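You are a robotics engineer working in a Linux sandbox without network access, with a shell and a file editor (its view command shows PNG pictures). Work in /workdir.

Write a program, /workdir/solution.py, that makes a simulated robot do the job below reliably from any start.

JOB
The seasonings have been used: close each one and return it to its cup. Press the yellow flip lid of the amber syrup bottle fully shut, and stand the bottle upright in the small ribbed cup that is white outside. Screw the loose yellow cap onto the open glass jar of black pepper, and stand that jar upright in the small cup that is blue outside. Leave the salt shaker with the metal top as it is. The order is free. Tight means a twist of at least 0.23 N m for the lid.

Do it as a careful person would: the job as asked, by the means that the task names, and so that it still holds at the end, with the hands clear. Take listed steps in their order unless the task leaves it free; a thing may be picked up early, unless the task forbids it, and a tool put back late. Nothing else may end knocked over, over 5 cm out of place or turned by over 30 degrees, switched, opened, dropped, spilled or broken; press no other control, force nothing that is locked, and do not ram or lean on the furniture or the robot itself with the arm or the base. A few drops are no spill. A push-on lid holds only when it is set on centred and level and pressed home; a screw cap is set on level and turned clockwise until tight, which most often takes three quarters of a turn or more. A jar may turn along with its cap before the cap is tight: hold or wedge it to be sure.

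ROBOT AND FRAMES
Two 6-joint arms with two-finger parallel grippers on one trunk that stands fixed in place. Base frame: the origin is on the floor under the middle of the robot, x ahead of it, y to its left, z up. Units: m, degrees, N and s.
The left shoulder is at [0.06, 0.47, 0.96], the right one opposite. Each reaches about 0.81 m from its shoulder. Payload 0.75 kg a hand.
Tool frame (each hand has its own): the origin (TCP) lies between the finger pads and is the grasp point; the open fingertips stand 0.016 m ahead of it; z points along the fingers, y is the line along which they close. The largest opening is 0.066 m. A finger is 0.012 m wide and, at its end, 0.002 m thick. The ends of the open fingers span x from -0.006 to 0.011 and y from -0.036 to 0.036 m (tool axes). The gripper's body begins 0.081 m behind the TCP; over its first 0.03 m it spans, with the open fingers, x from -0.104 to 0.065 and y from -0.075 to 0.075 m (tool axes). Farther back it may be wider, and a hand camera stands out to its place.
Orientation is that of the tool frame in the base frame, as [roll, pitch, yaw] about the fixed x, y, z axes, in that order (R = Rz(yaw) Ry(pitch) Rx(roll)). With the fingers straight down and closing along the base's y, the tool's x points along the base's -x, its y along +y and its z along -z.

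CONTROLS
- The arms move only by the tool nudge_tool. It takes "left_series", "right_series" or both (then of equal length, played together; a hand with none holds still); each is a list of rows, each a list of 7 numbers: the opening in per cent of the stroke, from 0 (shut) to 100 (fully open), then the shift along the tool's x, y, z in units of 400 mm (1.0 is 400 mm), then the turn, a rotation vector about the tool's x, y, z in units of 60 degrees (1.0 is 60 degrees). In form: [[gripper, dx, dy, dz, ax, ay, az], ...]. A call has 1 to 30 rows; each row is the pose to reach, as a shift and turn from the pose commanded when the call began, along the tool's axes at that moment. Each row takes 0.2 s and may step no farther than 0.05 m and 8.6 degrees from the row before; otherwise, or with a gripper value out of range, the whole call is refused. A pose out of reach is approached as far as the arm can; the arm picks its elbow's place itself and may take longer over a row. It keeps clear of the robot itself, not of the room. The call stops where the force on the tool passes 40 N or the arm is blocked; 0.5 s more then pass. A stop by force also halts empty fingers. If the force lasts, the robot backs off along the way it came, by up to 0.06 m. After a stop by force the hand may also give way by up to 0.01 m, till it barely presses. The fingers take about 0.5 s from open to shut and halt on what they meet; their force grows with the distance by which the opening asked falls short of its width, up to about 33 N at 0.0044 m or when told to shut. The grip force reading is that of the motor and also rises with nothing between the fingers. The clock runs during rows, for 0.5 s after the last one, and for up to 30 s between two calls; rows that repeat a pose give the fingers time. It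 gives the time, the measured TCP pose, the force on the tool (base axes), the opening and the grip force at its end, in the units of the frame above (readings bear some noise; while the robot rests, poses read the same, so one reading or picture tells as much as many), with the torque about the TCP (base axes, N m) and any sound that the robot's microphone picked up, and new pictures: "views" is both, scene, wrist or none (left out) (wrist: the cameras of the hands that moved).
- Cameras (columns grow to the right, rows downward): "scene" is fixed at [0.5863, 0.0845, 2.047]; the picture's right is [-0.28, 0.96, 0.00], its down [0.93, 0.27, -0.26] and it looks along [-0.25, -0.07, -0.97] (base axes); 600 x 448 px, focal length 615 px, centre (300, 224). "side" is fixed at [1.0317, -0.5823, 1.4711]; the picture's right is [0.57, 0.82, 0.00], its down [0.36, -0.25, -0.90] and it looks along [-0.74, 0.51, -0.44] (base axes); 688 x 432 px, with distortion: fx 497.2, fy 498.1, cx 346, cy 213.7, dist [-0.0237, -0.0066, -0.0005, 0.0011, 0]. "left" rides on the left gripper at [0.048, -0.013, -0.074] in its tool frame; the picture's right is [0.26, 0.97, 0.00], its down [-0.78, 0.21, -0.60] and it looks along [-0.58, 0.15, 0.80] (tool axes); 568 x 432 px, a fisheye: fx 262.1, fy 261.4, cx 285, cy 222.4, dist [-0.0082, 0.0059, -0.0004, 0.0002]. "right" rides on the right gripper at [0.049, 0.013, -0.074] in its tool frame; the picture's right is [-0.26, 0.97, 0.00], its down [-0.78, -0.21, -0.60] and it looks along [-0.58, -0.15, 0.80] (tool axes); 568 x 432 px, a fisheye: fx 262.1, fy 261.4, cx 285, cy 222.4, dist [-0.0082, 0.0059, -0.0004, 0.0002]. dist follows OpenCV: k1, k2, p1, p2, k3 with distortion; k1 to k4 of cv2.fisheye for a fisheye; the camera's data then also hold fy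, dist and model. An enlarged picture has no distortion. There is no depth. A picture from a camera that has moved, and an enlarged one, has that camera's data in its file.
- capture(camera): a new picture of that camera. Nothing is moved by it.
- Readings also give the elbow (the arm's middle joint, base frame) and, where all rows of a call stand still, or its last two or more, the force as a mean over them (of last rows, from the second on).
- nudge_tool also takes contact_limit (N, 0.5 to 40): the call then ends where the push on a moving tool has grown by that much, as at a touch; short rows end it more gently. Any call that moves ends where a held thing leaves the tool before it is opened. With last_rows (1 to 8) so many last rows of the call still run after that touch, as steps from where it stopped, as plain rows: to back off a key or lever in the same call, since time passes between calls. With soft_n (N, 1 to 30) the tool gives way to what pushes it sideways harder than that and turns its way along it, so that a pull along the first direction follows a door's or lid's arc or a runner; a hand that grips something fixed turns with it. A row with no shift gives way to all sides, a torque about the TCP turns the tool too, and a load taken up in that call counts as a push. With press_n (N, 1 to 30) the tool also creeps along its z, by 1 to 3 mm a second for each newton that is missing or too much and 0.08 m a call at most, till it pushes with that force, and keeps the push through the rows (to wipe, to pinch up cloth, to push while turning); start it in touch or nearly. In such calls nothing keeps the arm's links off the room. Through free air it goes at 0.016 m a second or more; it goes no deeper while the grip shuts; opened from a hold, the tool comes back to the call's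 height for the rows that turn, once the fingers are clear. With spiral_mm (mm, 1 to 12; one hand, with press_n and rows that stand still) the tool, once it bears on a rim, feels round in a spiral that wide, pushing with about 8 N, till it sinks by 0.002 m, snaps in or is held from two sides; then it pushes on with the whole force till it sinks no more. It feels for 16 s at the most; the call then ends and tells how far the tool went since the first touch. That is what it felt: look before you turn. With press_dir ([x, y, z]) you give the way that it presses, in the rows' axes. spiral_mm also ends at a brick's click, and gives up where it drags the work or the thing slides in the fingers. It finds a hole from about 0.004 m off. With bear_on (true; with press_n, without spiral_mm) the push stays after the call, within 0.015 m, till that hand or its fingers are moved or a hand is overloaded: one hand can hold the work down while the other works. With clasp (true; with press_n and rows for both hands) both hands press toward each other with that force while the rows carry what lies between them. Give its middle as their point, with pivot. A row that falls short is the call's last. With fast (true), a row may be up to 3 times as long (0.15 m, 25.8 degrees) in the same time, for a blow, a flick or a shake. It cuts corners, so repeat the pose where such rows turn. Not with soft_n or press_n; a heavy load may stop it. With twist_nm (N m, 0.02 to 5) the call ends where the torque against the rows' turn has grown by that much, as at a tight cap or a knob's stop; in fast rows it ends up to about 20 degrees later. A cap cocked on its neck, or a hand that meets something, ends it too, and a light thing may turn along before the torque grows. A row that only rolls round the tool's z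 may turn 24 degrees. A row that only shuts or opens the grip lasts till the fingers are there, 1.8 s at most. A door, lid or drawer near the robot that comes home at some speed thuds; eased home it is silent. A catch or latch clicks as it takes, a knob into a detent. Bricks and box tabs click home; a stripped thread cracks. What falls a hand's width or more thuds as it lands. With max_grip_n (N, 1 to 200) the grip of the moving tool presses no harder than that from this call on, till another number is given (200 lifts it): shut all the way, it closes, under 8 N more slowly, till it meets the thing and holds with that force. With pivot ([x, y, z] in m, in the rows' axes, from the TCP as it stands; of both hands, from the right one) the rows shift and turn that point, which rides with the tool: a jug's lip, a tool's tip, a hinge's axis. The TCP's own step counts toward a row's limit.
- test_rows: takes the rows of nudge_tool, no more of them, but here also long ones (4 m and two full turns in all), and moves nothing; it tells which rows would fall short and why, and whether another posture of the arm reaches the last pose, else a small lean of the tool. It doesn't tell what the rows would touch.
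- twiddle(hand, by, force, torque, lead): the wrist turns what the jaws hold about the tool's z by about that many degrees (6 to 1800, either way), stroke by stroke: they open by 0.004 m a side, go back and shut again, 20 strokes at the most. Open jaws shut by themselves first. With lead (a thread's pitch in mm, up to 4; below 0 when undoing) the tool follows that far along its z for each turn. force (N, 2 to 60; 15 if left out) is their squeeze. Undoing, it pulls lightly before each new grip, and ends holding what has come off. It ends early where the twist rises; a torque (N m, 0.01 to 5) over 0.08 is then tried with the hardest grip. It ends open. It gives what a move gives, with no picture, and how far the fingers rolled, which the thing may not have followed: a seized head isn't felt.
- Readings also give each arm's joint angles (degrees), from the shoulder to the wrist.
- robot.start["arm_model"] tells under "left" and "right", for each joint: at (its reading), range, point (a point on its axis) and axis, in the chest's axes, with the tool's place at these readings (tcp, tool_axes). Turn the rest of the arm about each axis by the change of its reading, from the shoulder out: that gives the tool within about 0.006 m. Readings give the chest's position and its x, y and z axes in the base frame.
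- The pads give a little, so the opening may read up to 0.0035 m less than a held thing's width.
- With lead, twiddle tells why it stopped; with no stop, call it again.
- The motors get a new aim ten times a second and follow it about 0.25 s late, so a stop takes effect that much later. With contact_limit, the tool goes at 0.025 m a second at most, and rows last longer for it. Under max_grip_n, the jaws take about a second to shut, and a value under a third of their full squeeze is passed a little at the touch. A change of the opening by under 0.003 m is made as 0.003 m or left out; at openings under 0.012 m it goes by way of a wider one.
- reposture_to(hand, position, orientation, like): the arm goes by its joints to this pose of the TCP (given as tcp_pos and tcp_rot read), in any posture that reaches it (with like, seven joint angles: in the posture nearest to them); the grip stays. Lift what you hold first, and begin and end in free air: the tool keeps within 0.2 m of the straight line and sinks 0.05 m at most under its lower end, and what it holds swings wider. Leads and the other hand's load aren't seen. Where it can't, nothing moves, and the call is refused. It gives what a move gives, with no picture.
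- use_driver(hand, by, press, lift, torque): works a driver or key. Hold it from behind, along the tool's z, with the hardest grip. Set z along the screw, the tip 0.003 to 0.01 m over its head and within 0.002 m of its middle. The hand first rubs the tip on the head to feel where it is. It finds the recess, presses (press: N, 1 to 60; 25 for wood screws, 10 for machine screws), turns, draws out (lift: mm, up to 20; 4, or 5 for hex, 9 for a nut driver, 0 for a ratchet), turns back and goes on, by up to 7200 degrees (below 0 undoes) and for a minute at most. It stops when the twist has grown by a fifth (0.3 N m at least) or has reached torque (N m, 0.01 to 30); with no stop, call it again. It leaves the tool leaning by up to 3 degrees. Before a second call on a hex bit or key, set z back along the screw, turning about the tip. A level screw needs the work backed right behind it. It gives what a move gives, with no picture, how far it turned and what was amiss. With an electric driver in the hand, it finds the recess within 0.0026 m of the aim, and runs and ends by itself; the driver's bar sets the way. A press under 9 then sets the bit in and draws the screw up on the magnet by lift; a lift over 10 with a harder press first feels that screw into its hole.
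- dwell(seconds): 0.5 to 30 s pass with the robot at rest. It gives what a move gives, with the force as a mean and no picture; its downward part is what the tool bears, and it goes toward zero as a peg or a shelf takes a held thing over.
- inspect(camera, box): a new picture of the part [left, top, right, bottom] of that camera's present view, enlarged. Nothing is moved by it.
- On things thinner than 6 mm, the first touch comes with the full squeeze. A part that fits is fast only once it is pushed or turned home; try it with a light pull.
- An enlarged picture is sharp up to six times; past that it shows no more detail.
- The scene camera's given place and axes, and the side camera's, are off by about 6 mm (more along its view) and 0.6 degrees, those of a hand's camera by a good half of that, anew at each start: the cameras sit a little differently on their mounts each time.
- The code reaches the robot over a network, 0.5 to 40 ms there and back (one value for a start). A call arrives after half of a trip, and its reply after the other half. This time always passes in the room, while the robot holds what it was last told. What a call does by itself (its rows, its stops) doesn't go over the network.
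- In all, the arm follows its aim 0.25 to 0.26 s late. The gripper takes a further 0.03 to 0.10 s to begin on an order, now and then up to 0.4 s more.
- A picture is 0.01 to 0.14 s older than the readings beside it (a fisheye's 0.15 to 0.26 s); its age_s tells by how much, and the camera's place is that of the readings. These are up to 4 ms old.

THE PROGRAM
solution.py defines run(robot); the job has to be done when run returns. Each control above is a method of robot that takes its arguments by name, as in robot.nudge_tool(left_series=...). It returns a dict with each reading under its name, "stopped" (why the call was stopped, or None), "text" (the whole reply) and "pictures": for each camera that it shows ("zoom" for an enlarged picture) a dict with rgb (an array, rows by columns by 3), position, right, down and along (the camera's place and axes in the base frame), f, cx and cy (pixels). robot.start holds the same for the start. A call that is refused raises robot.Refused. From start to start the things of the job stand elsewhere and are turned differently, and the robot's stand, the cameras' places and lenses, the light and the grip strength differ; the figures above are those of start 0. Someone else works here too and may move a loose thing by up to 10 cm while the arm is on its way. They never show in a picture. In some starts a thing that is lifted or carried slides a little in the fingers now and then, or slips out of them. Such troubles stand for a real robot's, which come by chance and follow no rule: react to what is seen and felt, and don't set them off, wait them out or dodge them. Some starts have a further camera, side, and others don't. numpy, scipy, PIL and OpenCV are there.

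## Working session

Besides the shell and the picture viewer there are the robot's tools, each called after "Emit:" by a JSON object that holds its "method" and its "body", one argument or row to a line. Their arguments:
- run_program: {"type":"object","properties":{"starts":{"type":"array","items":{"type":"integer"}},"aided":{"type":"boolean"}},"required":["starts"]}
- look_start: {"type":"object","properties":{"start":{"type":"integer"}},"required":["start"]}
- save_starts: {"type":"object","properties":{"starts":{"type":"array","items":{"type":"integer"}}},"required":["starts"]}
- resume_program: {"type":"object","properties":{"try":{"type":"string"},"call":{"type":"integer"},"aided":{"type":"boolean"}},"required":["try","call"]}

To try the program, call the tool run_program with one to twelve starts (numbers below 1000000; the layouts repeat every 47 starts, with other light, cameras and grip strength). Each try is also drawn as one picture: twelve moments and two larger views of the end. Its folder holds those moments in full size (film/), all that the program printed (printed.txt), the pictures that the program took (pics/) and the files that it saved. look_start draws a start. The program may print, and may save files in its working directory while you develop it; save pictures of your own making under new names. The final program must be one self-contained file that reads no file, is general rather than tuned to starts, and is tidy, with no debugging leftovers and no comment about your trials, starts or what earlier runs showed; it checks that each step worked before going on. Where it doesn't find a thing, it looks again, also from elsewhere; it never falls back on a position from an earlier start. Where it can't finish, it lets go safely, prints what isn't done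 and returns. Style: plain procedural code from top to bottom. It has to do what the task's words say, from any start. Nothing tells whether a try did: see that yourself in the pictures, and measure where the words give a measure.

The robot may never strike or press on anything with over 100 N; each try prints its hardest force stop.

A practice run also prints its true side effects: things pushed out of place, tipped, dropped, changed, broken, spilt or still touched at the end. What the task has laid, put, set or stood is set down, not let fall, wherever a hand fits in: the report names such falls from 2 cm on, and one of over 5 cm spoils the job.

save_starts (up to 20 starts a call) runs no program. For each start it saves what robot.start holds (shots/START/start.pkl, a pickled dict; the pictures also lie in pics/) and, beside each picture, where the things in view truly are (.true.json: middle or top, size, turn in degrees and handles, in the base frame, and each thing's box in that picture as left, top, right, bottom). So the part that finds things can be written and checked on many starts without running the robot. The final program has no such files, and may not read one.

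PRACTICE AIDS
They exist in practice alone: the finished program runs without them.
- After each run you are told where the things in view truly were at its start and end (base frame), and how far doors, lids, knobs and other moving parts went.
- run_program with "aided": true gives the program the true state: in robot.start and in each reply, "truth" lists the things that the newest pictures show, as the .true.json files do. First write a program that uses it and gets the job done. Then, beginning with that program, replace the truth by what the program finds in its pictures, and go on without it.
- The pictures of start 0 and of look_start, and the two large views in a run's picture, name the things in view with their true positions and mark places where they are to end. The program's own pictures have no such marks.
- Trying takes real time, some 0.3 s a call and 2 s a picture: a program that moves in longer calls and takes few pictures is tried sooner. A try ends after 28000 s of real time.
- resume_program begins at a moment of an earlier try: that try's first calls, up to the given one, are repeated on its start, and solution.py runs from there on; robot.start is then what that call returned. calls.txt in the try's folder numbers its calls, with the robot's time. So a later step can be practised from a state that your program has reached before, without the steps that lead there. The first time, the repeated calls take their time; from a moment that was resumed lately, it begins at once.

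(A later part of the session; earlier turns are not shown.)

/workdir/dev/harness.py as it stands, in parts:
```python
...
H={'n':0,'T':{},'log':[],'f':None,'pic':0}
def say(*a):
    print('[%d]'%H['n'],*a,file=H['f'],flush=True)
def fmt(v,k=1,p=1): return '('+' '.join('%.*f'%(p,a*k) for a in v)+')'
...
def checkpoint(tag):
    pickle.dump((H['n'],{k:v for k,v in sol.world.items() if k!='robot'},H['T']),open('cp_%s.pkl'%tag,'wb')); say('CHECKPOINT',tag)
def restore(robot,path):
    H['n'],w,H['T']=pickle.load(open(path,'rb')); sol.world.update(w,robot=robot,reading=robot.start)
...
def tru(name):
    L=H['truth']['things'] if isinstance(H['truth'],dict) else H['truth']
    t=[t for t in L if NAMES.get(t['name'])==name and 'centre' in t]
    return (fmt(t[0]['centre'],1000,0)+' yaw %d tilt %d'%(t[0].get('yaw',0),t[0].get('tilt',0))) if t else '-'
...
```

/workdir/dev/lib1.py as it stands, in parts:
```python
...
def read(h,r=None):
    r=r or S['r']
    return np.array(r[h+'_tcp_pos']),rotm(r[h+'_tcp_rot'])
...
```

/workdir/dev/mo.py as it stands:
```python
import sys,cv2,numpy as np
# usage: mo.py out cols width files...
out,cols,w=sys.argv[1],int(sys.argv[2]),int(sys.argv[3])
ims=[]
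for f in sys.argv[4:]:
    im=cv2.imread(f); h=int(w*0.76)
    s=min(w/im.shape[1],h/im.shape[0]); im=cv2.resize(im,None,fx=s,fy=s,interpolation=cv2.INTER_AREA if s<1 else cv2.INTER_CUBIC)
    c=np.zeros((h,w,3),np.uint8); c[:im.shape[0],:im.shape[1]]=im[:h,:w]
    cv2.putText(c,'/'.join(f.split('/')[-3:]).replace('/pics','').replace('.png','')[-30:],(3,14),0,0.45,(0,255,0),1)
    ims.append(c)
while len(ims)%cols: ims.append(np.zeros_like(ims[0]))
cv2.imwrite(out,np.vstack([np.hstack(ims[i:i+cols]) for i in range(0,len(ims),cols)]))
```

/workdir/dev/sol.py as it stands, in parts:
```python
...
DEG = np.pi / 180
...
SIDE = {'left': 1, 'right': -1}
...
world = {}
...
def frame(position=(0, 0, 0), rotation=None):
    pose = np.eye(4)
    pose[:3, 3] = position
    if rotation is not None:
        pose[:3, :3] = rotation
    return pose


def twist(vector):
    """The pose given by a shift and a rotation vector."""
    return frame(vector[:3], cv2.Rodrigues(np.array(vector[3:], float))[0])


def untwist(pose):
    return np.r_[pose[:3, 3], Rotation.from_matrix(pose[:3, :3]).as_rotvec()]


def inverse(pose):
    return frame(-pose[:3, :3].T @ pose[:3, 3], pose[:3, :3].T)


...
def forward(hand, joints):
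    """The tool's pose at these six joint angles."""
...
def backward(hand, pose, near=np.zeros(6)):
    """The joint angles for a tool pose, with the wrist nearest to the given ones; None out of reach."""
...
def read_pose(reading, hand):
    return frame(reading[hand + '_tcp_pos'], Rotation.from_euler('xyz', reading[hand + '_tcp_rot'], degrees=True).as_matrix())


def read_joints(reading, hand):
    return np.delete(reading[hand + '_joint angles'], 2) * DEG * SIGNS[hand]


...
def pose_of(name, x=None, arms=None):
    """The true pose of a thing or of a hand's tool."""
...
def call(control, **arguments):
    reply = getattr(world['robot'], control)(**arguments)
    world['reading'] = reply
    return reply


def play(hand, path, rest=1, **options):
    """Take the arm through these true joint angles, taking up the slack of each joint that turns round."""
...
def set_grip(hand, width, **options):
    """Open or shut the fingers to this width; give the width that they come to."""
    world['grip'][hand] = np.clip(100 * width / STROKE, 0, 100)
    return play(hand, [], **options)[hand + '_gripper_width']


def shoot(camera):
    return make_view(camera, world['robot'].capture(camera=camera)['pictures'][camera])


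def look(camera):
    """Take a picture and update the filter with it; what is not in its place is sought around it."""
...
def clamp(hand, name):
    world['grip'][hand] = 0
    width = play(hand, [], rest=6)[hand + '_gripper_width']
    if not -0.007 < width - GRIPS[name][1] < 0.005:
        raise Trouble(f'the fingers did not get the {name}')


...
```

Emit:
{"method": "resume_program", "body": {
  "try": "016_start0",
  "call": 105,
  "aided": true
}}

```text
start 0: the program ran to its end; ended at 183 s after 28 calls; force stops 0; side effects: spice/cap is still touched; picture: runs/018_start0/film.png
truly, at the start (base frame, m): cane syrup bottle flip lid middle [0.46, -0.044, 1.102], turned to 80.0 degrees (shut 0.0, open 150.0); cane syrup bottle middle [0.477, -0.052, 0.998], turned 65.0 degrees; fat dish top [0.543, -0.241, 0.923], turned -4.0 degrees; spice jar middle [0.496, 0.088, 0.965], turned -179.0 degrees; ramekin top [0.46, 0.344, 0.923], turned -90.0 degrees; ramekin middle [0.46, 0.344, 0.938], turned -90.0 degrees; salt shaker middle [0.5, -0.356, 0.959], turned -90.0 degrees; lid middle [0.5, 0.234, 0.924], turned -90.0 degrees; drippings dish middle [0.543, -0.241, 0.938], turned -4.0 degrees
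truly, at the end (base frame, m): cane syrup bottle flip lid middle [0.544, -0.242, 1.094], turned to -0.0 degrees (shut 0.0, open 150.0); cane syrup bottle middle [0.544, -0.242, 1.006], turned 45.0 degrees; spice jar middle [0.402, 0.131, 0.965], turned 177.0 degrees; ramekin top [0.46, 0.344, 0.923], turned -90.0 degrees; lid middle [0.401, 0.13, 1.013], turned -91.0 degrees; ramekin middle [0.46, 0.344, 0.938], turned -90.0 degrees; drippings dish middle [0.543, -0.241, 0.938], turned -4.0 degrees
truly, parts that move: cane syrup bottle flip lid turns from 0 (shut) to 150 (open) degrees: 80 at the start, -0 to 80 on the way, -0 at the end
```

```bash
cd /workdir; grep -v LOOK runs/018_start0/log.txt | cut -c1-230; python dev/mo.py /tmp/m.png 4 480 runs/018_start0/pics/*zoom.png
```

```text
[106] nudge l 2  (345.9 473.3 1182.9) F (6 0 3) Mz -0.06 w66.0  
[107] nudge l 24  (509.0 253.3 1001.1) F (-19 9 -5) Mz 0.01 w66.0  
[108] nudge l 2  (508.6 238.6 983.7) F (-20 10 -5) Mz 0.02 w66.0  
[110] nudge l 6  (509.2 236.5 961.7) F (12 -6 4) Mz -0.09 w66.0  
[112] nudge l 6  (506.4 237.1 932.2) F (13 -7 16) Mz -0.08 w66.0  
[114] nudge l 7  (505.9 236.2 932.0) F (6 -4 15) Mz -0.13 w37.5  
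[114]   cap-jar (90.4 110.4 -0.4) tilt (0.1 0.1) readz (-0.6 -1.3) handz (0.0 -0.2) TRUE cap (499 233 926) yaw -91 tilt 1 jar (401 131 965) yaw 177 tilt 0
[116] nudge l 6  (504.9 237.5 950.6) F (-1 0 -8) Mz -0.02 w37.5  
[117]   cap-jar (89.3 111.7 19.4) tilt (1.2 -0.7) readz (-1.7 -0.5) handz (-1.0 0.6) TRUE cap (498 234 944) yaw -91 tilt 1 jar (401 131 965) yaw 177 tilt 0
[118] nudge l 11  (407.4 133.3 1074.3) F (-17 17 -13) Mz -0.01 w37.5  
[120]   cap-jar (-1.4 1.4 145.0) tilt (-0.8 -0.0) readz (-0.2 -1.1) handz (0.8 -0.1) TRUE cap (399 132 1068) yaw -90 tilt 1 jar (401 131 965) yaw 177 tilt 0
[122] nudge l 7  (406.8 129.5 1035.6) F (15 -16 6) Mz 0.04 w37.5  
[123] nudge l 3  (408.5 131.3 1040.3) F (-6 4 -8) Mz 0.04 w37.5  
[125]   cap-jar (-0.1 -0.4 110.3) tilt (0.4 -0.3) readz (-1.2 -0.8) handz (-0.3 0.3) TRUE cap (401 131 1033) yaw -91 tilt 1 jar (401 131 965) yaw 177 tilt 0
[126] nudge l 3  (407.8 131.5 1034.2) F (13 -15 7) Mz 0.01 w37.5  
[127]   cap-jar (-0.8 -0.1 104.5) tilt (0.6 -0.3) readz (-1.5 -0.7) handz (-0.6 0.3) TRUE cap (401 131 1027) yaw -91 tilt 1 jar (401 131 965) yaw 177 tilt 0
[127] CHECKPOINT over
[129] nudge l 5  (408.6 130.5 1027.1) F (17 -18 6) Mz -0.01 w37.5  
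[130]   cap-jar (0.2 -1.0 97.3) tilt (0.5 -0.2) readz (-1.3 -0.8) handz (-0.4 0.2) TRUE cap (402 130 1020) yaw -91 tilt 1 jar (401 131 965) yaw 177 tilt 0
[131] nudge l 7 {'press_n': 3, 'press_dir': [-0.01, 0.0, 1.0]} (408.2 131.5 1019.4) F (15 -15 12) Mz 0.02 w37.5  
[132]   cap-jar (0.0 -0.2 89.5) tilt (-0.2 0.4) readz (-0.7 -1.5) handz (0.2 -0.5) TRUE cap (401 130 1013) yaw -91 tilt 1 jar (402 131 965) yaw 177 tilt 1
[132] CHECKPOINT on
```

View /tmp/m.png

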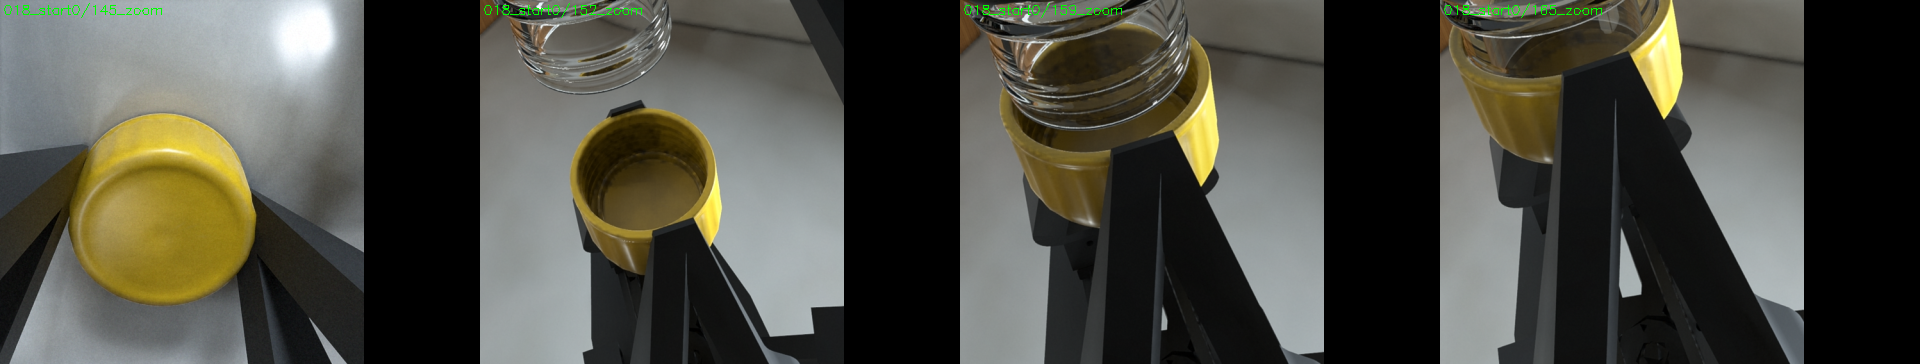

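```bash
cd /workdir; cat > dev/exp.py <<'EOF'
import harness,sol
from harness import *
from sol import *
def rel():
    r=inverse(pose_of('jar'))@pose_of('cap'); say('  cap-jar',fmt(r[:3,3],1000),'tilt',fmt(r[:2,2],1/DEG),'readz',fmt(read_pose(world['reading'],'left')[:2,2],1/DEG),'j6',world['reading']['left_joint angles'][-1],'TRUE cap',tru('cap'),'jar',tru('jar'))
def f(robot):
    restore(robot,'/workdir/runs/018_start0/cp_on.pkl')
    clamp('right','jar'); look('right'); rel(); checkpoint('clamped')
    r=call('twiddle',hand='left',by=720,force=20,torque=0.3,lead=3); say(r['text'][:900]); 
    shoot('right'); rel(); robot.inspect(camera='right',box=[245,260,385,370]); checkpoint('tw')
    say([t for t in H['truth'] if t['name']=='lid'] if isinstance(H['truth'],list) else H['truth'].keys())
EOF
```

```text
(no output)
```

Emit:
{"method": "resume_program", "body": {
  "try": "018_start0",
  "call": 132,
  "aided": true
}}

```text
start 0: the program ran to its end; ended at 193 s after 5 calls; force stops 0; side effects: spice is still touched; spice/cap is still touched; picture: runs/019_start0/film.png
truly, at the start (base frame, m): cane syrup bottle flip lid middle [0.46, -0.044, 1.102], turned to 80.0 degrees (shut 0.0, open 150.0); cane syrup bottle middle [0.477, -0.052, 0.998], turned 65.0 degrees; fat dish top [0.543, -0.241, 0.923], turned -4.0 degrees; spice jar middle [0.496, 0.088, 0.965], turned -179.0 degrees; ramekin top [0.46, 0.344, 0.923], turned -90.0 degrees; ramekin middle [0.46, 0.344, 0.938], turned -90.0 degrees; salt shaker middle [0.5, -0.356, 0.959], turned -90.0 degrees; lid middle [0.5, 0.234, 0.924], turned -90.0 degrees; drippings dish middle [0.543, -0.241, 0.938], turned -4.0 degrees
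truly, at the end (base frame, m): cane syrup bottle flip lid middle [0.544, -0.242, 1.094], turned to -0.0 degrees (shut 0.0, open 150.0); cane syrup bottle middle [0.544, -0.242, 1.006], turned 45.0 degrees; spice jar middle [0.394, 0.132, 0.967], turned 179.0 degrees; ramekin top [0.46, 0.344, 0.923], turned -90.0 degrees; lid middle [0.394, 0.138, 1.013], turned -144.0 degrees; ramekin middle [0.46, 0.344, 0.938], turned -90.0 degrees; drippings dish middle [0.543, -0.241, 0.938], turned -4.0 degrees
truly, parts that move: cane syrup bottle flip lid turns from 0 (shut) to 150 (open) degrees: 80 at the start, -0 to 80 on the way, -0 at the end
```

```bash
cd /workdir; grep -v LOOK runs/019_start0/log.txt | cut -c1-700
```

```text
[133] nudge r 7  (404.1 128.1 984.6) F (6 8 0) Mz 0.03 w40.5  
[134]   cap-jar (-0.2 -0.6 89.6) tilt (-0.2 0.5) readz (-0.6 -1.6) j6 2.0 TRUE cap (401 130 1013) yaw -91 tilt 1 jar (402 131 965) yaw 177 tilt 1
[134] CHECKPOINT clamped
[135] twidd l 0 {'by': 720, 'force': 20, 'torque': 0.3, 'lead': 3} (407.8 135.1 1020.5) F (-4 4 -2) Mz 0.04 w57.9 the arm was blocked (hand on the other arm); the commanded pose is now the measured one stops so far: 1 | stopped: the arm was blocked (hand on the other arm); the commanded pose is now the measured one | fingers rolled: 38.0 | strokes: 1
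[135] time: 193.4
left_tcp_pos: [0.4005, 0.1329, 1.0196]
left_tcp_rot: [-179.1, 2.4, 71.1]
left_ft_force: [-3.9, 4.5, -2.5]
left_moment: [-0.32, -0.02, 0.04]
left_gripper_width: 0.0579
left_finger_force: 0.7
left_joint angles: [43.6, 24.5, 0.0, 63.4, 2.5, 91.9, -65.3]
left_elbow: [0.1891, 0.3469, 1.208]
right_tcp_pos: [0.3953, 0.136, 0.979]
right_tcp_rot: [-132.3, 72.2, -69.5]
right_ft_force: [-1.0, -2.2, 0.3]
right_moment: [0.4, -0.2, -0.15]
right_gripper_width: 0.0405
right_finger_force: 32.5
right_joint angles: [60.9, 38.0, 0.0, 79.7, -1.8, -15.8, -11.8]
right_elbow: [0.1731, -0.2681, 1.16]
chest position: [0.0, -0.0, 0.96]
chest axes: [[1.0, 0.0, 0.0], [0.0, 1.0, 0.0], [0.0, 0.0, 1.0]]
stops so far: 1
stopped: the arm was blocked (hand on the other arm); the commanded pose is now the measured one
fingers rolled: 38.0
strokes: 1
[136]   cap-jar (0.9 3.9 90.6) tilt (0.7 0.9) readz (-1.6 -2.0) j6 -65.3 TRUE cap (394 138 1013) yaw -144 tilt 7 jar (394 132 967) yaw 179 tilt 7
[137] CHECKPOINT tw
[137] [{'name': 'lid', 'centre': [0.394, 0.138, 1.013], 'size': [0.039, 0.039, 0.018], 'yaw': -144.0, 'tilt': 7, 'foot_top_z': [1.001, 1.026]}]
```

```bash
cd /workdir; ls runs/019_start0/film runs/019_start0/pics; python -c "
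import cv2; print(cv2.imread('runs/019_start0/film.png').shape)"
```

```text
runs/019_start0/film:
00_155s.png
01_155s.png
02_164s.png
03_164s.png
04_173s.png
05_173s.png
06_182s.png
07_182s.png
08_193s.png
09_193s.png
10_193s.png
11_193s.png

runs/019_start0/pics:
165_right.json
165_right.png
167_right.json
167_right.png
170_right.json
170_right.png
171_zoom.json
171_zoom.png
(1000, 1280, 3)
```

View /workdir/runs/019_start0/film.png

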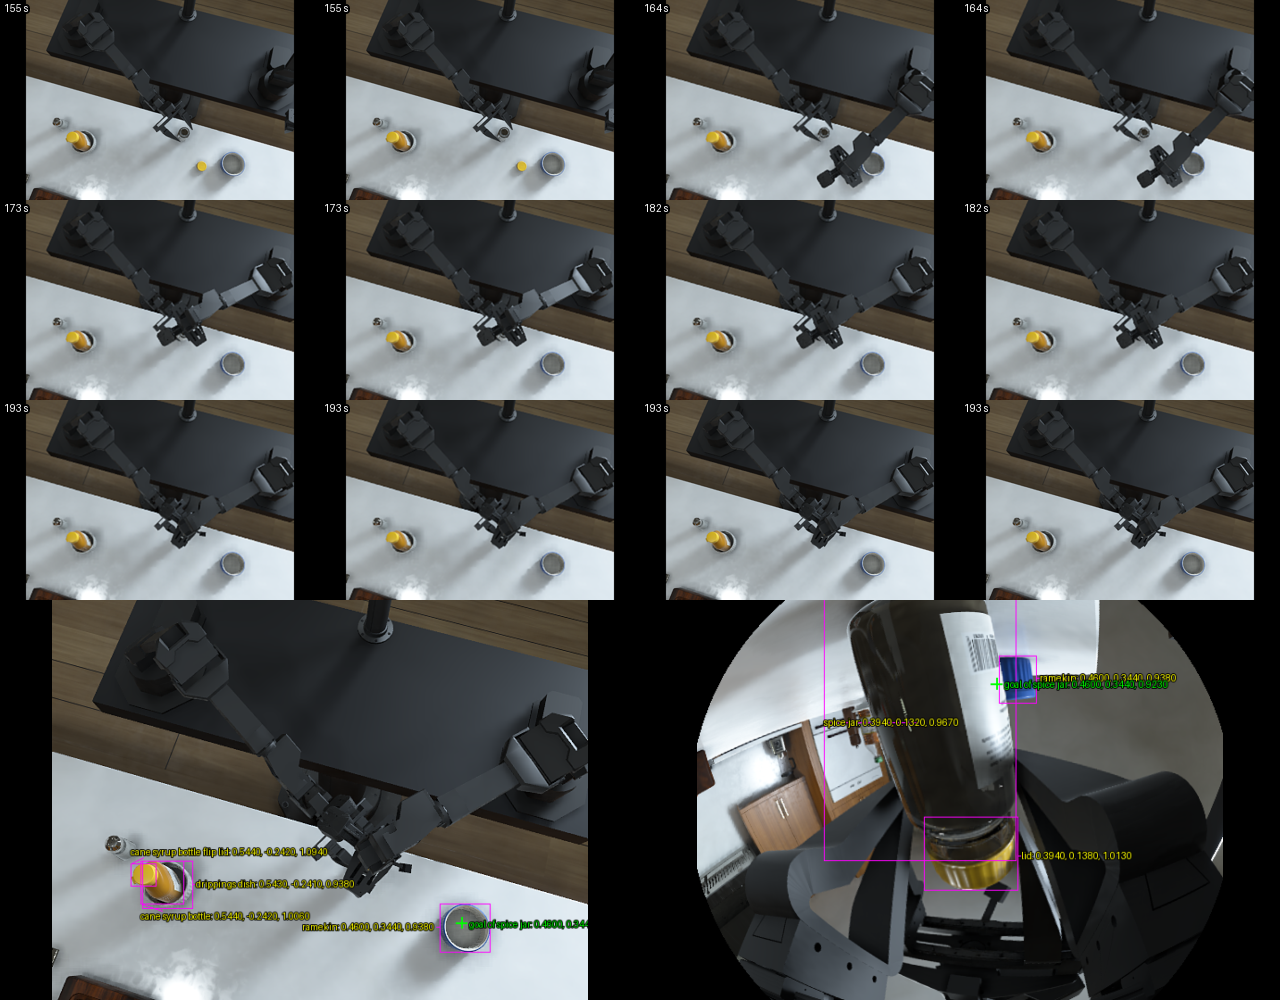

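```bash
cd /workdir; ls runs | tail -3; cat start0/pics/000_side.json | head -c 900; echo; python - <<'EOF'
import cv2
a=cv2.imread('/workdir/start0/pics/000_side.png'); print(a.shape)
EOF
```

```text
017_start0
018_start0
019_start0
{"position": [1.0317, -0.5823, 1.4711], "right": [0.5668, 0.8239, 0.0], "down": [0.3612, -0.2484, -0.8988], "along": [-0.7405, 0.5094, -0.4384], "f": 497.2, "cx": 346.0, "cy": 213.7, "fy": 498.1, "dist": [-0.0237, -0.0066, -0.0005, 0.0011, 0], "model": "radial", "age_s": 0.052}
(432, 688, 3)
```

View /workdir/start0/pics/000_side.png

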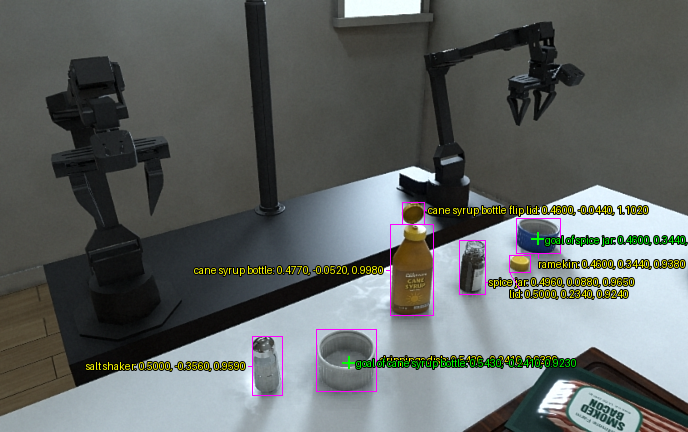

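```bash
cd /workdir; cat > dev/q1.py <<'EOF'
import sys; sys.path.insert(0,'/workdir/dev')
from harness import *
h=sys.argv[1]
for run in sys.argv[2:]:
    L,T=pickle.load(open(f'/workdir/runs/{run}/log.pkl','rb'))
    for i,(k,a,r) in enumerate(L):
        if 'left_tcp_pos' in r:
            P=read_pose(r,h); print(i,r['time'],k[:5],'*' if h+'_series' in a else ' ',fmt(P[:3,3],1000),fmt(r[h+'_joint angles']),fmt(r[h+'_ft_force'],1,0))
EOF
python dev/q1.py right 016_start0 | sed -n 4,24p;  python dev/q1.py right 018_start0 019_start0
```

```text
3 138.8 nudge * (327.9 -475.1 1174.9) (-0.8 -22.1 0.0 90.8 -0.4 97.9 -6.6) (2 0 0)
4 144.1 nudge * (478.8 -140.5 1099.5) (35.9 4.6 0.0 90.2 10.2 36.5 -15.7) (2 0 6)
5 147.6 nudge * (379.6 84.2 975.2) (59.8 29.4 0.0 95.4 -2.2 -21.7 -5.2) (2 3 6)
7 149.6 nudge * (390.9 113.5 973.5) (60.5 34.7 0.0 86.8 0.1 -19.3 -6.8) (-8 -16 2)
9 151.3 nudge * (401.3 135.3 968.3) (60.4 39.3 0.0 79.2 -2.0 -16.2 -5.2) (-11 -15 1)
10 152.4 nudge * (404.2 132.9 966.4) (60.1 39.3 0.0 79.3 -2.2 -15.8 -4.8) (7 15 -5)
11 153.5 nudge * (405.9 131.2 965.8) (60.1 39.2 0.0 79.5 0.1 -15.7 -6.8) (12 17 -7)
12 154.6 nudge * (403.4 132.5 971.0) (60.2 38.8 0.0 79.5 -1.1 -15.7 -6.0) (7 12 -8)
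14 155.7 nudge   (403.3 132.5 971.4) (60.2 38.7 0.0 79.5 -1.1 -15.7 -6.0) (6 12 -7)
15 161.0 nudge   (403.0 132.3 972.8) (60.3 38.6 0.0 79.6 -1.1 -15.6 -6.0) (5 10 -6)
16 161.9 nudge   (402.9 132.3 973.0) (60.3 38.5 0.0 79.6 -1.1 -15.6 -6.0) (5 10 -7)
18 163.9 nudge   (402.8 132.4 973.8) (60.3 38.5 0.0 79.6 -1.1 -15.6 -6.0) (4 9 -7)
19 165.0 nudge   (402.8 132.4 974.1) (60.3 38.4 0.0 79.6 -1.1 -15.6 -6.0) (4 9 -5)
21 167.0 nudge   (402.7 132.4 974.7) (60.3 38.4 0.0 79.6 -1.1 -15.6 -6.0) (4 8 -6)
23 169.3 nudge   (402.6 132.5 975.1) (60.3 38.3 0.0 79.6 -1.1 -15.6 -6.0) (3 8 -5)
24 171.4 nudge   (402.5 132.4 975.7) (60.3 38.3 0.0 79.6 -1.1 -15.6 -6.0) (4 7 -5)
26 175.2 nudge   (402.3 132.5 976.7) (60.3 38.2 0.0 79.6 -1.1 -15.5 -6.0) (3 6 -6)
29 177.4 nudge   (402.2 132.5 977.2) (60.3 38.1 0.0 79.6 -1.1 -15.5 -6.0) (3 6 -4)
32 179.7 nudge   (402.2 132.4 977.8) (60.3 38.1 0.0 79.6 -1.1 -15.5 -6.0) (3 6 -4)
33 180.8 nudge   (402.2 132.4 978.0) (60.3 38.1 0.0 79.6 -1.1 -15.5 -6.0) (3 6 -4)
36 183.4 nudge   (402.2 132.2 978.9) (60.3 38.0 0.0 79.6 -1.1 -15.5 -5.9) (2 5 -3)
0 154.6 start   (403.3 132.5 971.1) (60.2 38.8 0.0 79.5 -1.1 -15.7 -6.0) (6 12 -7)
1 155.7 nudge   (403.2 132.5 971.4) (60.2 38.7 0.0 79.5 -1.1 -15.7 -6.0) (6 12 -7)
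2 161.0 nudge   (403.0 132.4 973.0) (60.3 38.6 0.0 79.6 -1.1 -15.6 -6.0) (6 9 -6)
3 161.9 nudge   (402.9 132.4 973.2) (60.3 38.5 0.0 79.6 -1.1 -15.6 -6.0) (5 10 -6)
5 164.0 nudge   (402.7 132.5 973.7) (60.3 38.5 0.0 79.6 -1.1 -15.6 -6.0) (4 10 -7)
7 166.0 nudge   (402.6 132.4 974.3) (60.3 38.4 0.0 79.6 -1.1 -15.6 -6.0) (5 8 -6)
9 168.3 nudge   (402.5 132.4 974.8) (60.3 38.4 0.0 79.6 -1.1 -15.6 -6.0) (4 8 -4)
11 170.1 nudge   (402.4 132.4 975.3) (60.3 38.3 0.0 79.6 -1.1 -15.6 -6.0) (2 7 -5)
13 173.1 nudge   (402.3 132.5 976.2) (60.3 38.2 0.0 79.6 -1.1 -15.5 -6.0) (3 7 -5)
17 175.6 nudge   (402.3 132.4 976.9) (60.3 38.2 0.0 79.6 -1.1 -15.5 -6.0) (3 6 -4)
18 176.7 nudge   (402.2 132.4 977.1) (60.3 38.2 0.0 79.6 -1.1 -15.5 -6.0) (4 6 -4)
21 178.3 nudge   (402.3 132.4 977.4) (60.3 38.1 0.0 79.6 -1.1 -15.5 -6.0) (3 6 -5)
24 180.1 nudge   (402.3 132.4 977.9) (60.3 38.1 0.0 79.6 -1.1 -15.5 -6.0) (3 5 -4)
26 182.3 nudge   (402.2 132.4 978.6) (60.3 38.0 0.0 79.6 -1.1 -15.5 -6.0) (3 6 -3)
0 182.3 start   (402.0 132.4 978.6) (60.3 38.0 0.0 79.6 -1.1 -15.5 -6.0) (3 6 -4)
1 184.6 nudge * (403.3 131.5 978.6) (60.2 38.0 0.0 79.6 -0.8 -15.6 -6.4) (6 8 0)
3 193.4 twidd   (395.3 136.0 979.0) (60.9 38.0 0.0 79.7 -1.8 -15.8 -11.8) (-1 -2 0)
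```

```bash
cd /workdir; cat > dev/exp.py <<'EOF'
import harness,sol
from harness import *
from sol import *
def rel():
    world['robot'].capture(camera='right'); R=world['reading']
    say('  readz',fmt(read_pose(R,'left')[:2,2],1/DEG),'j6',R['left_joint angles'][-1],'Mr',R['right_moment'][2],'TRUE cap',tru('cap'),'jar',tru('jar'))
def roll(hand,angle,step,**o):
    n=int(np.ceil(abs(angle)/step))
    rows=[[float(world['grip'][hand]),0,0,0,0,0,angle*k/n/60] for k in range(1,n+1)]
    return call('nudge_tool',**{hand+'_series':rows},**o)
def f(robot):
    restore(robot,'/workdir/runs/019_start0/cp_clamped.pkl')
    roll('left',-100,10,press_n=3); rel()
    for k in range(5):
        for part in range(2):
            r=roll('left',60,6,press_n=3,twist_nm=0.3); rel()
            if r['stopped']: break
        if r['stopped']: break
        set_grip('left',0.048); rel()
        roll('left',-120,20); 
        world['grip']['left']=0; play('left',[],rest=3); rel()
    checkpoint('tight')
    call('dwell',seconds=1); rel()
    robot.inspect(camera='right',box=[245,260,385,370])
EOF
```

```text
(no output)
```

Emit:
{"method": "resume_program", "body": {
  "try": "019_start0",
  "call": 134,
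  "aided": true
}}

```text
start 0: the program ran to its end; ended at 192 s after 7 calls; force stops 0; side effects: spice is still touched; spice/cap is still touched; picture: runs/020_start0/film.png
truly, at the start (base frame, m): cane syrup bottle flip lid middle [0.46, -0.044, 1.102], turned to 80.0 degrees (shut 0.0, open 150.0); cane syrup bottle middle [0.477, -0.052, 0.998], turned 65.0 degrees; fat dish top [0.543, -0.241, 0.923], turned -4.0 degrees; spice jar middle [0.496, 0.088, 0.965], turned -179.0 degrees; ramekin top [0.46, 0.344, 0.923], turned -90.0 degrees; ramekin middle [0.46, 0.344, 0.938], turned -90.0 degrees; salt shaker middle [0.5, -0.356, 0.959], turned -90.0 degrees; lid middle [0.5, 0.234, 0.924], turned -90.0 degrees; drippings dish middle [0.543, -0.241, 0.938], turned -4.0 degrees
truly, at the end (base frame, m): cane syrup bottle flip lid middle [0.544, -0.242, 1.094], turned to -0.0 degrees (shut 0.0, open 150.0); cane syrup bottle middle [0.544, -0.242, 1.006], turned 45.0 degrees; spice jar middle [0.391, 0.117, 0.966], turned -99.0 degrees; ramekin top [0.46, 0.344, 0.923], turned -90.0 degrees; lid middle [0.395, 0.121, 1.013], turned -54.0 degrees; ramekin middle [0.46, 0.344, 0.938], turned -90.0 degrees; drippings dish middle [0.543, -0.241, 0.938], turned -4.0 degrees
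truly, parts that move: cane syrup bottle flip lid turns from 0 (shut) to 150 (open) degrees: 80 at the start, -0 to 80 on the way, -0 at the end
```

```bash
cd /workdir; grep -v LOOK runs/020_start0/log.txt | cut -c1-330
```

```text
[135] nudge l 10 {'press_n': 3} (400.8 123.3 1020.7) F (9 -14 10) Mz -1.02 w37.5  
[136]   readz (-0.5 -2.8) j6 98.1 Mr 0.84 TRUE cap (395 121 1014) yaw -3 tilt 7 jar (393 116 966) yaw -98 tilt 7
[137] nudge l 10 {'press_n': 3, 'twist_nm': 0.3} (401.1 122.2 1019.8) F (-7 7 -7) Mz -0.06 w37.5 stopped in row 10 (left hand): the torque grew by the amount asked; the commanded pose is now the measured one stopped in row 10 (left hand): the torque grew by the amount asked; the commanded pose is now the measured one
[138]   readz (-0.3 -3.6) j6 46.1 Mr -0.04 TRUE cap (395 120 1013) yaw -54 tilt 6 jar (392 117 966) yaw -99 tilt 6
[138] CHECKPOINT tight
[139] dwell r 0 {'seconds': 1} (402.5 129.4 985.2) F (-2 -1 -0) Mz 0.01 w36.9  
[140]   readz (-0.4 -3.5) j6 46.1 Mr 0.01 TRUE cap (395 121 1013) yaw -54 tilt 6 jar (391 117 966) yaw -99 tilt 6
```

```bash
cd /workdir; python - <<'EOF'
p='dev/exp.py'; s=open(p).read()
s=s[:s.index('def f(robot)')]+'''def f(robot):
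    restore(robot,'/workdir/runs/019_start0/cp_clamped.pkl')
    roll('left',30,6,press_n=3,twist_nm=0.3); rel()
    for k in range(6):
        set_grip('left',0.048); rel()
        roll('left',-120,20); 
        world['grip']['left']=0; play('left',[],rest=3); rel(); checkpoint('s%d'%k)
        for part in range(2):
            r=roll('left',60,6,press_n=3,twist_nm=0.3); rel()
            if r['stopped']: break
        if r['stopped']: break
    checkpoint('tight')
    call('dwell',seconds=1); rel()
    robot.inspect(camera='right',box=[245,260,385,370])
'''
open(p,'w').write(s)
EOF
```

```text
(no output)
```

Emit:
{"method": "resume_program", "body": {
  "try": "019_start0",
  "call": 134,
  "aided": true
}}

```text
start 0: the program ran to its end; ended at 218 s after 30 calls; force stops 0; side effects: spice is still touched; spice/cap is still touched; picture: runs/021_start0/film.png
truly, at the start (base frame, m): cane syrup bottle flip lid middle [0.46, -0.044, 1.102], turned to 80.0 degrees (shut 0.0, open 150.0); cane syrup bottle middle [0.477, -0.052, 0.998], turned 65.0 degrees; fat dish top [0.543, -0.241, 0.923], turned -4.0 degrees; spice jar middle [0.496, 0.088, 0.965], turned -179.0 degrees; ramekin top [0.46, 0.344, 0.923], turned -90.0 degrees; ramekin middle [0.46, 0.344, 0.938], turned -90.0 degrees; salt shaker middle [0.5, -0.356, 0.959], turned -90.0 degrees; lid middle [0.5, 0.234, 0.924], turned -90.0 degrees; drippings dish middle [0.543, -0.241, 0.938], turned -4.0 degrees
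truly, at the end (base frame, m): cane syrup bottle flip lid middle [0.544, -0.242, 1.094], turned to -0.0 degrees (shut 0.0, open 150.0); cane syrup bottle middle [0.544, -0.242, 1.006], turned 45.0 degrees; spice jar middle [0.401, 0.122, 0.966], turned 161.0 degrees; ramekin top [0.46, 0.344, 0.923], turned -90.0 degrees; lid middle [0.401, 0.124, 1.01], turned -8.0 degrees; ramekin middle [0.46, 0.344, 0.938], turned -90.0 degrees; drippings dish middle [0.543, -0.241, 0.938], turned -4.0 degrees
truly, parts that move: cane syrup bottle flip lid turns from 0 (shut) to 150 (open) degrees: 80 at the start, -0 to 80 on the way, -0 at the end
```

```bash
cd /workdir; grep -v LOOK runs/021_start0/log.txt | cut -c1-230
```

```text
[135] nudge l 5 {'press_n': 3, 'twist_nm': 0.3} (406.9 130.8 1019.2) F (-2 0 -3) Mz 0.04 w37.5  
[136]   readz (-0.4 -1.8) j6 -27.4 Mr -0.08 TRUE cap (401 130 1012) yaw -121 tilt 1 jar (401 131 965) yaw 177 tilt 1
[137] nudge l 2  (407.2 130.7 1018.8) F (13 -14 10) Mz -0.02 w48.6  
[138]   readz (-0.2 -1.9) j6 -27.6 Mr 0.04 TRUE cap (401 130 1012) yaw -121 tilt 1 jar (401 131 965) yaw 177 tilt 1
[139] nudge l 6  (406.6 131.1 1018.7) F (-1 -0 -2) Mz -0.01 w48.3  
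[140] nudge l 4  (407.0 131.0 1018.7) F (8 -10 7) Mz -0.07 w38.1  
[141]   readz (-0.3 -1.8) j6 91.8 Mr 0.07 TRUE cap (401 129 1012) yaw -121 tilt 1 jar (402 130 965) yaw 177 tilt 1
[141] CHECKPOINT s0
[142] nudge l 10 {'press_n': 3, 'twist_nm': 0.3} (406.8 131.5 1017.9) F (2 -3 5) Mz 0.07 w38.1  
[143]   readz (0.2 -2.3) j6 32.6 Mr -0.03 TRUE cap (402 129 1012) yaw 180 tilt 1 jar (402 130 965) yaw 177 tilt 1
[144] nudge l 10 {'press_n': 3, 'twist_nm': 0.3} (406.7 131.6 1017.1) F (-4 5 1) Mz 0.1 w38.1  
[145]   readz (0.4 -2.7) j6 -27.5 Mr -0.02 TRUE cap (401 129 1011) yaw 120 tilt 2 jar (402 130 965) yaw 177 tilt 1
[146] nudge l 2  (407.9 132.8 1017.5) F (8 -8 8) Mz -0.02 w48.0  
[147]   readz (0.4 -2.6) j6 -27.8 Mr 0.06 TRUE cap (400 130 1011) yaw 120 tilt 1 jar (401 130 965) yaw 177 tilt 1
[148] nudge l 6  (404.9 130.7 1016.7) F (2 -3 7) Mz -0.06 w47.7  
[149] nudge l 4  (405.1 130.4 1016.6) F (-1 -2 6) Mz -0.05 w37.5  
[150]   readz (0.4 -2.5) j6 91.8 Mr 0.06 TRUE cap (401 129 1011) yaw 120 tilt 1 jar (401 130 965) yaw 177 tilt 1
[150] CHECKPOINT s1
[151] nudge l 10 {'press_n': 3, 'twist_nm': 0.3} (406.1 131.3 1015.5) F (3 -4 13) Mz 0.05 w37.5  
[152]   readz (0.7 -2.7) j6 32.7 Mr -0.11 TRUE cap (402 129 1010) yaw 61 tilt 1 jar (402 129 965) yaw 177 tilt 1
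[153] nudge l 10 {'press_n': 3, 'twist_nm': 0.3} (405.5 130.4 1015.1) F (1 -3 9) Mz 0.41 w37.2  
[154]   readz (0.5 -3.1) j6 -26.1 Mr -0.44 TRUE cap (400 127 1010) yaw 3 tilt 2 jar (401 128 965) yaw 172 tilt 2
[155] nudge l 2  (406.6 131.5 1015.3) F (-2 3 -2) Mz -0.01 w48.3  
[156]   readz (0.5 -3.0) j6 -26.0 Mr -0.01 TRUE cap (398 128 1010) yaw 3 tilt 2 jar (399 129 966) yaw 172 tilt 2
[157] nudge l 6  (404.9 130.1 1010.6) F (-2 -0 5) Mz -0.21 w48.9  
[158] nudge l 4  (404.7 130.2 1010.2) F (-3 0 3) Mz -0.27 w48.0  
[159]   readz (0.2 -2.4) j6 91.2 Mr 0.24 TRUE cap (403 125 1010) yaw 3 tilt 1 jar (404 126 965) yaw 172 tilt 1
[159] CHECKPOINT s2
[160] nudge l 10 {'press_n': 3, 'twist_nm': 0.3} (403.0 127.8 1010.2) F (-3 5 -1) Mz -0.84 w45.6 stopped in row 4 (left hand): the torque grew by the amount asked; the commanded pose is now the measured one stopped in row 4 (left 
[161]   readz (0.1 -2.7) j6 80.9 Mr 0.69 TRUE cap (401 124 1010) yaw -8 tilt 3 jar (401 122 966) yaw 161 tilt 3
[161] CHECKPOINT tight
[162] dwell r 0 {'seconds': 1} (407.0 125.9 984.8) F (1 -1 -1) Mz 0.68 w38.7  
[163]   readz (0.2 -2.7) j6 81.4 Mr 0.68 TRUE cap (401 124 1010) yaw -8 tilt 3 jar (401 122 966) yaw 161 tilt 3
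```

```bash
cd /workdir; cat > dev/q2.py <<'EOF'
import sys; sys.path.insert(0,'/workdir/dev')
from harness import *
def torques(hand,r):
    q=read_joints(r,hand); T=forward(hand,q)
    J=np.array([np.r_[(forward(hand,q+1e-6*a)-T)[:3,3],untwist(forward(hand,q+1e-6*a)@inverse(T))[3:]] for a in np.eye(6)])/1e-6
    return J@np.r_[r[hand+'_ft_force'],r[hand+'_moment']]
if __name__=='__main__':
  D=[]
  for run in ['009_start0','009_start31','011_start1','008_start3','008_start6','008_start12']:
    try: L,T=pickle.load(open(f'/workdir/runs/{run}/log.pkl','rb'))
    except Exception as e: print(e); continue
    cmd={h:frame((0.3,0.47*SIDE[h],1.16),np.diag([-1.,1,-1])) for h in SIDE}
    cmd={h:read_pose(L[0][2],h) for h in SIDE}
    for k,a,r in L[1:]:
        if k!='nudge_tool': continue
        if r['stopped'] or 'press_n' in a: break
        for h in SIDE:
            if h+'_series' in a:
                row=np.array(a[h+'_series'][-1]); cmd[h]=cmd[h]@twist(np.r_[row[1:4]*.4,row[4:]*60*DEG])
                q=read_joints(r,h); aim=backward(h,cmd[h],q); q=backward(h,read_pose(r,h),q)
                if aim is None or q is None: continue
                D.append((run,h,(aim-q)/DEG,torques(h,r),q/DEG))
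  print(len(D))
  E=np.array([d[2] for d in D]); Q=np.array([d[3] for d in D])
  for run in sorted({d[0] for d in D}):
   for h in SIDE:
    m=np.array([d[0]==run and d[1]==h for d in D])
    if m.sum()<8: continue
    out=''
    for j in range(6):
        A=np.c_[Q[m,j],np.ones(m.sum())]; c=np.linalg.lstsq(A,E[m,j],rcond=None)[0]
        out+=' | %.2f %.2f sd %.2f/%.2f'%(*c,np.std(A@c-E[m,j]),np.std(E[m,j]))
    print(run,h,m.sum(),out)
EOF
python dev/q2.py
```

```text
242
011_start1 left 95  | -0.24 0.26 sd 0.12/0.15 | 0.02 -2.17 sd 0.98/0.98 | 0.05 2.05 sd 1.05/1.06 | -0.32 -0.63 sd 0.19/0.20 | -0.03 -1.13 sd 0.59/0.60 | -1.20 -0.06 sd 0.17/0.18
011_start1 right 93  | -0.07 -0.15 sd 0.15/0.16 | -0.19 -0.44 sd 0.65/0.76 | -0.09 0.02 sd 0.23/0.38 | -0.79 0.17 sd 0.29/0.31 | -0.03 -0.33 sd 0.24/0.24 | -0.46 -0.19 sd 0.30/0.30
```

```bash
cd /workdir; cat > dev/q3.py <<'EOF'
import sys; sys.path.insert(0,'/workdir/dev')
from q2 import *
import glob
D=[]
for run in ['009_start0','011_start1','012_start0','014_start0','016_start0','018_start0']:
    L,T=pickle.load(open(f'/workdir/runs/{run}/log.pkl','rb')); prev=L[0][2]
    for k,a,r in L[1:]:
        if k!='nudge_tool': 
            continue
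        for h in SIDE:
            if h+'_series' in a and not r['stopped'] and 'press_n' not in a and 'left_tcp_pos' in prev:
                row=np.array(a[h+'_series'][-1]); p0=read_pose(prev,h); q0=backward(h,p0,read_joints(prev,h)); q1=backward(h,read_pose(r,h),read_joints(r,h))
                if np.linalg.norm(row[1:4])*.4<0.04:
                    aim=backward(h,p0@twist(np.r_[row[1:4]*.4,row[4:]*60*DEG]),q0)
                    if aim is None or q1 is None or abs(q0[4])<10*DEG: continue
                    D.append((run,h,(aim-q1)/DEG,torques(h,r)-torques(h,prev),torques(h,r),(q1-q0)/DEG))
        prev=r
E=np.array([d[2] for d in D]); Q=np.array([d[3] for d in D]); A=np.array([d[4] for d in D]); W=np.array([d[5] for d in D])
for run in sorted({d[0] for d in D}):
  for h in SIDE:
    m=np.array([d[0]==run and d[1]==h for d in D])
    if m.sum()<8: continue
    out=''
    for j in range(6):
        c=Q[m,j]@E[m,j]/(Q[m,j]@Q[m,j]); out+=' | %.2f sd %.2f/%.2f'%(c,np.std(c*Q[m,j]-E[m,j]),np.std(E[m,j]))
    print(run,h,m.sum(),out)
    out=''
    for j in range(6):
        up=m&(W[:,j]>0.3); dn=m&(W[:,j]<-0.3); out+=' | +%.2f(%.2f) -%.2f(%.2f)'%(A[up,j].mean(),A[up,j].std(),A[dn,j].mean(),A[dn,j].std())
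    print('    ',out)
EOF
python dev/q3.py 2>&1 | grep -v Warn | grep -v 'ret ='
```

```text
  up=m&(W[:,j]>0.3); dn=m&(W[:,j]<-0.3); out+=' | +%.2f(%.2f) -%.2f(%.2f)'%(A[up,j].mean(),A[up,j].std(),A[dn,j].mean(),A[dn,j].std())
  arrmean = um.true_divide(arrmean, div, out=arrmean,
011_start1 left 92  | -0.19 sd 0.15/0.18 | 0.02 sd 0.90/0.90 | 0.06 sd 1.20/1.23 | -0.30 sd 0.20/0.21 | -0.05 sd 0.70/0.73 | -1.18 sd 0.22/0.24
      | +-0.46(0.32) -0.26(0.24) | +0.72(2.29) -0.95(2.13) | +-1.49(3.19) -1.28(3.01) | +-0.11(0.19) --0.01(0.18) | +0.98(2.86) --1.32(3.44) | +-0.02(0.03) -0.03(0.05)
011_start1 right 89  | -0.04 sd 0.16/0.16 | -0.14 sd 0.72/0.79 | -0.08 sd 0.26/0.43 | -0.85 sd 0.36/0.38 | -0.03 sd 0.29/0.29 | -0.95 sd 0.39/0.40
      | +-0.34(0.36) -0.27(0.33) | +-0.65(1.83) -1.74(1.62) | +-3.27(1.49) -4.29(0.92) | +-0.01(0.13) --0.01(0.10) | +-0.14(2.12) --0.07(1.88) | +-0.02(0.06) -0.01(0.05)
012_start0 right 31  | -0.10 sd 0.11/0.13 | 0.01 sd 0.90/0.91 | -0.06 sd 0.30/0.43 | -0.05 sd 0.22/0.22 | 0.00 sd 0.26/0.26 | -0.72 sd 0.19/0.20
      | +-0.30(0.23) -nan(nan) | +1.98(1.72) -1.02(1.33) | +-4.89(0.53) -5.28(1.51) | +-0.01(0.11) --0.03(0.16) | +2.03(1.86) --1.91(3.11) | +0.02(0.03) --0.06(0.01)
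014_start0 left 19  | -0.15 sd 0.08/0.10 | -0.09 sd 0.66/0.70 | -0.05 sd 0.32/0.39 | 0.18 sd 0.17/0.17 | -0.00 sd 0.34/0.34 | -1.38 sd 0.23/0.24
      | +-0.33(0.00) -0.43(0.41) | +0.78(1.81) --0.20(0.00) | +-4.38(1.44) -4.61(1.87) | +-0.12(0.22) -0.15(0.24) | +0.45(2.39) --0.03(3.61) | +-0.00(0.02) -0.02(0.04)
016_start0 left 11  | -0.16 sd 0.11/0.14 | 0.06 sd 0.70/0.73 | -0.07 sd 0.41/0.60 | -0.04 sd 0.15/0.15 | 0.01 sd 0.29/0.29 | -1.95 sd 0.09/0.14
      | +-0.33(0.00) -0.65(0.04) | +-2.00(4.47) --1.57(1.04) | +-5.70(1.03) -6.45(0.00) | +-0.37(0.00) --0.07(0.00) | +-1.27(1.87) --2.12(3.37) | +-0.03(0.00) -0.03(0.00)
018_start0 left 8  | -0.19 sd 0.11/0.13 | 0.16 sd 0.78/0.87 | -0.07 sd 0.36/0.56 | 0.16 sd 0.08/0.08 | 0.04 sd 0.26/0.30 | -0.65 sd 0.15/0.15
      | +nan(nan) --0.03(0.00) | +2.33(0.00) -nan(nan) | +-5.14(0.72) -4.89(1.50) | +nan(nan) --0.14(0.00) | +1.13(0.00) --2.02(3.43) | +-0.04(0.01) -nan(nan)
```

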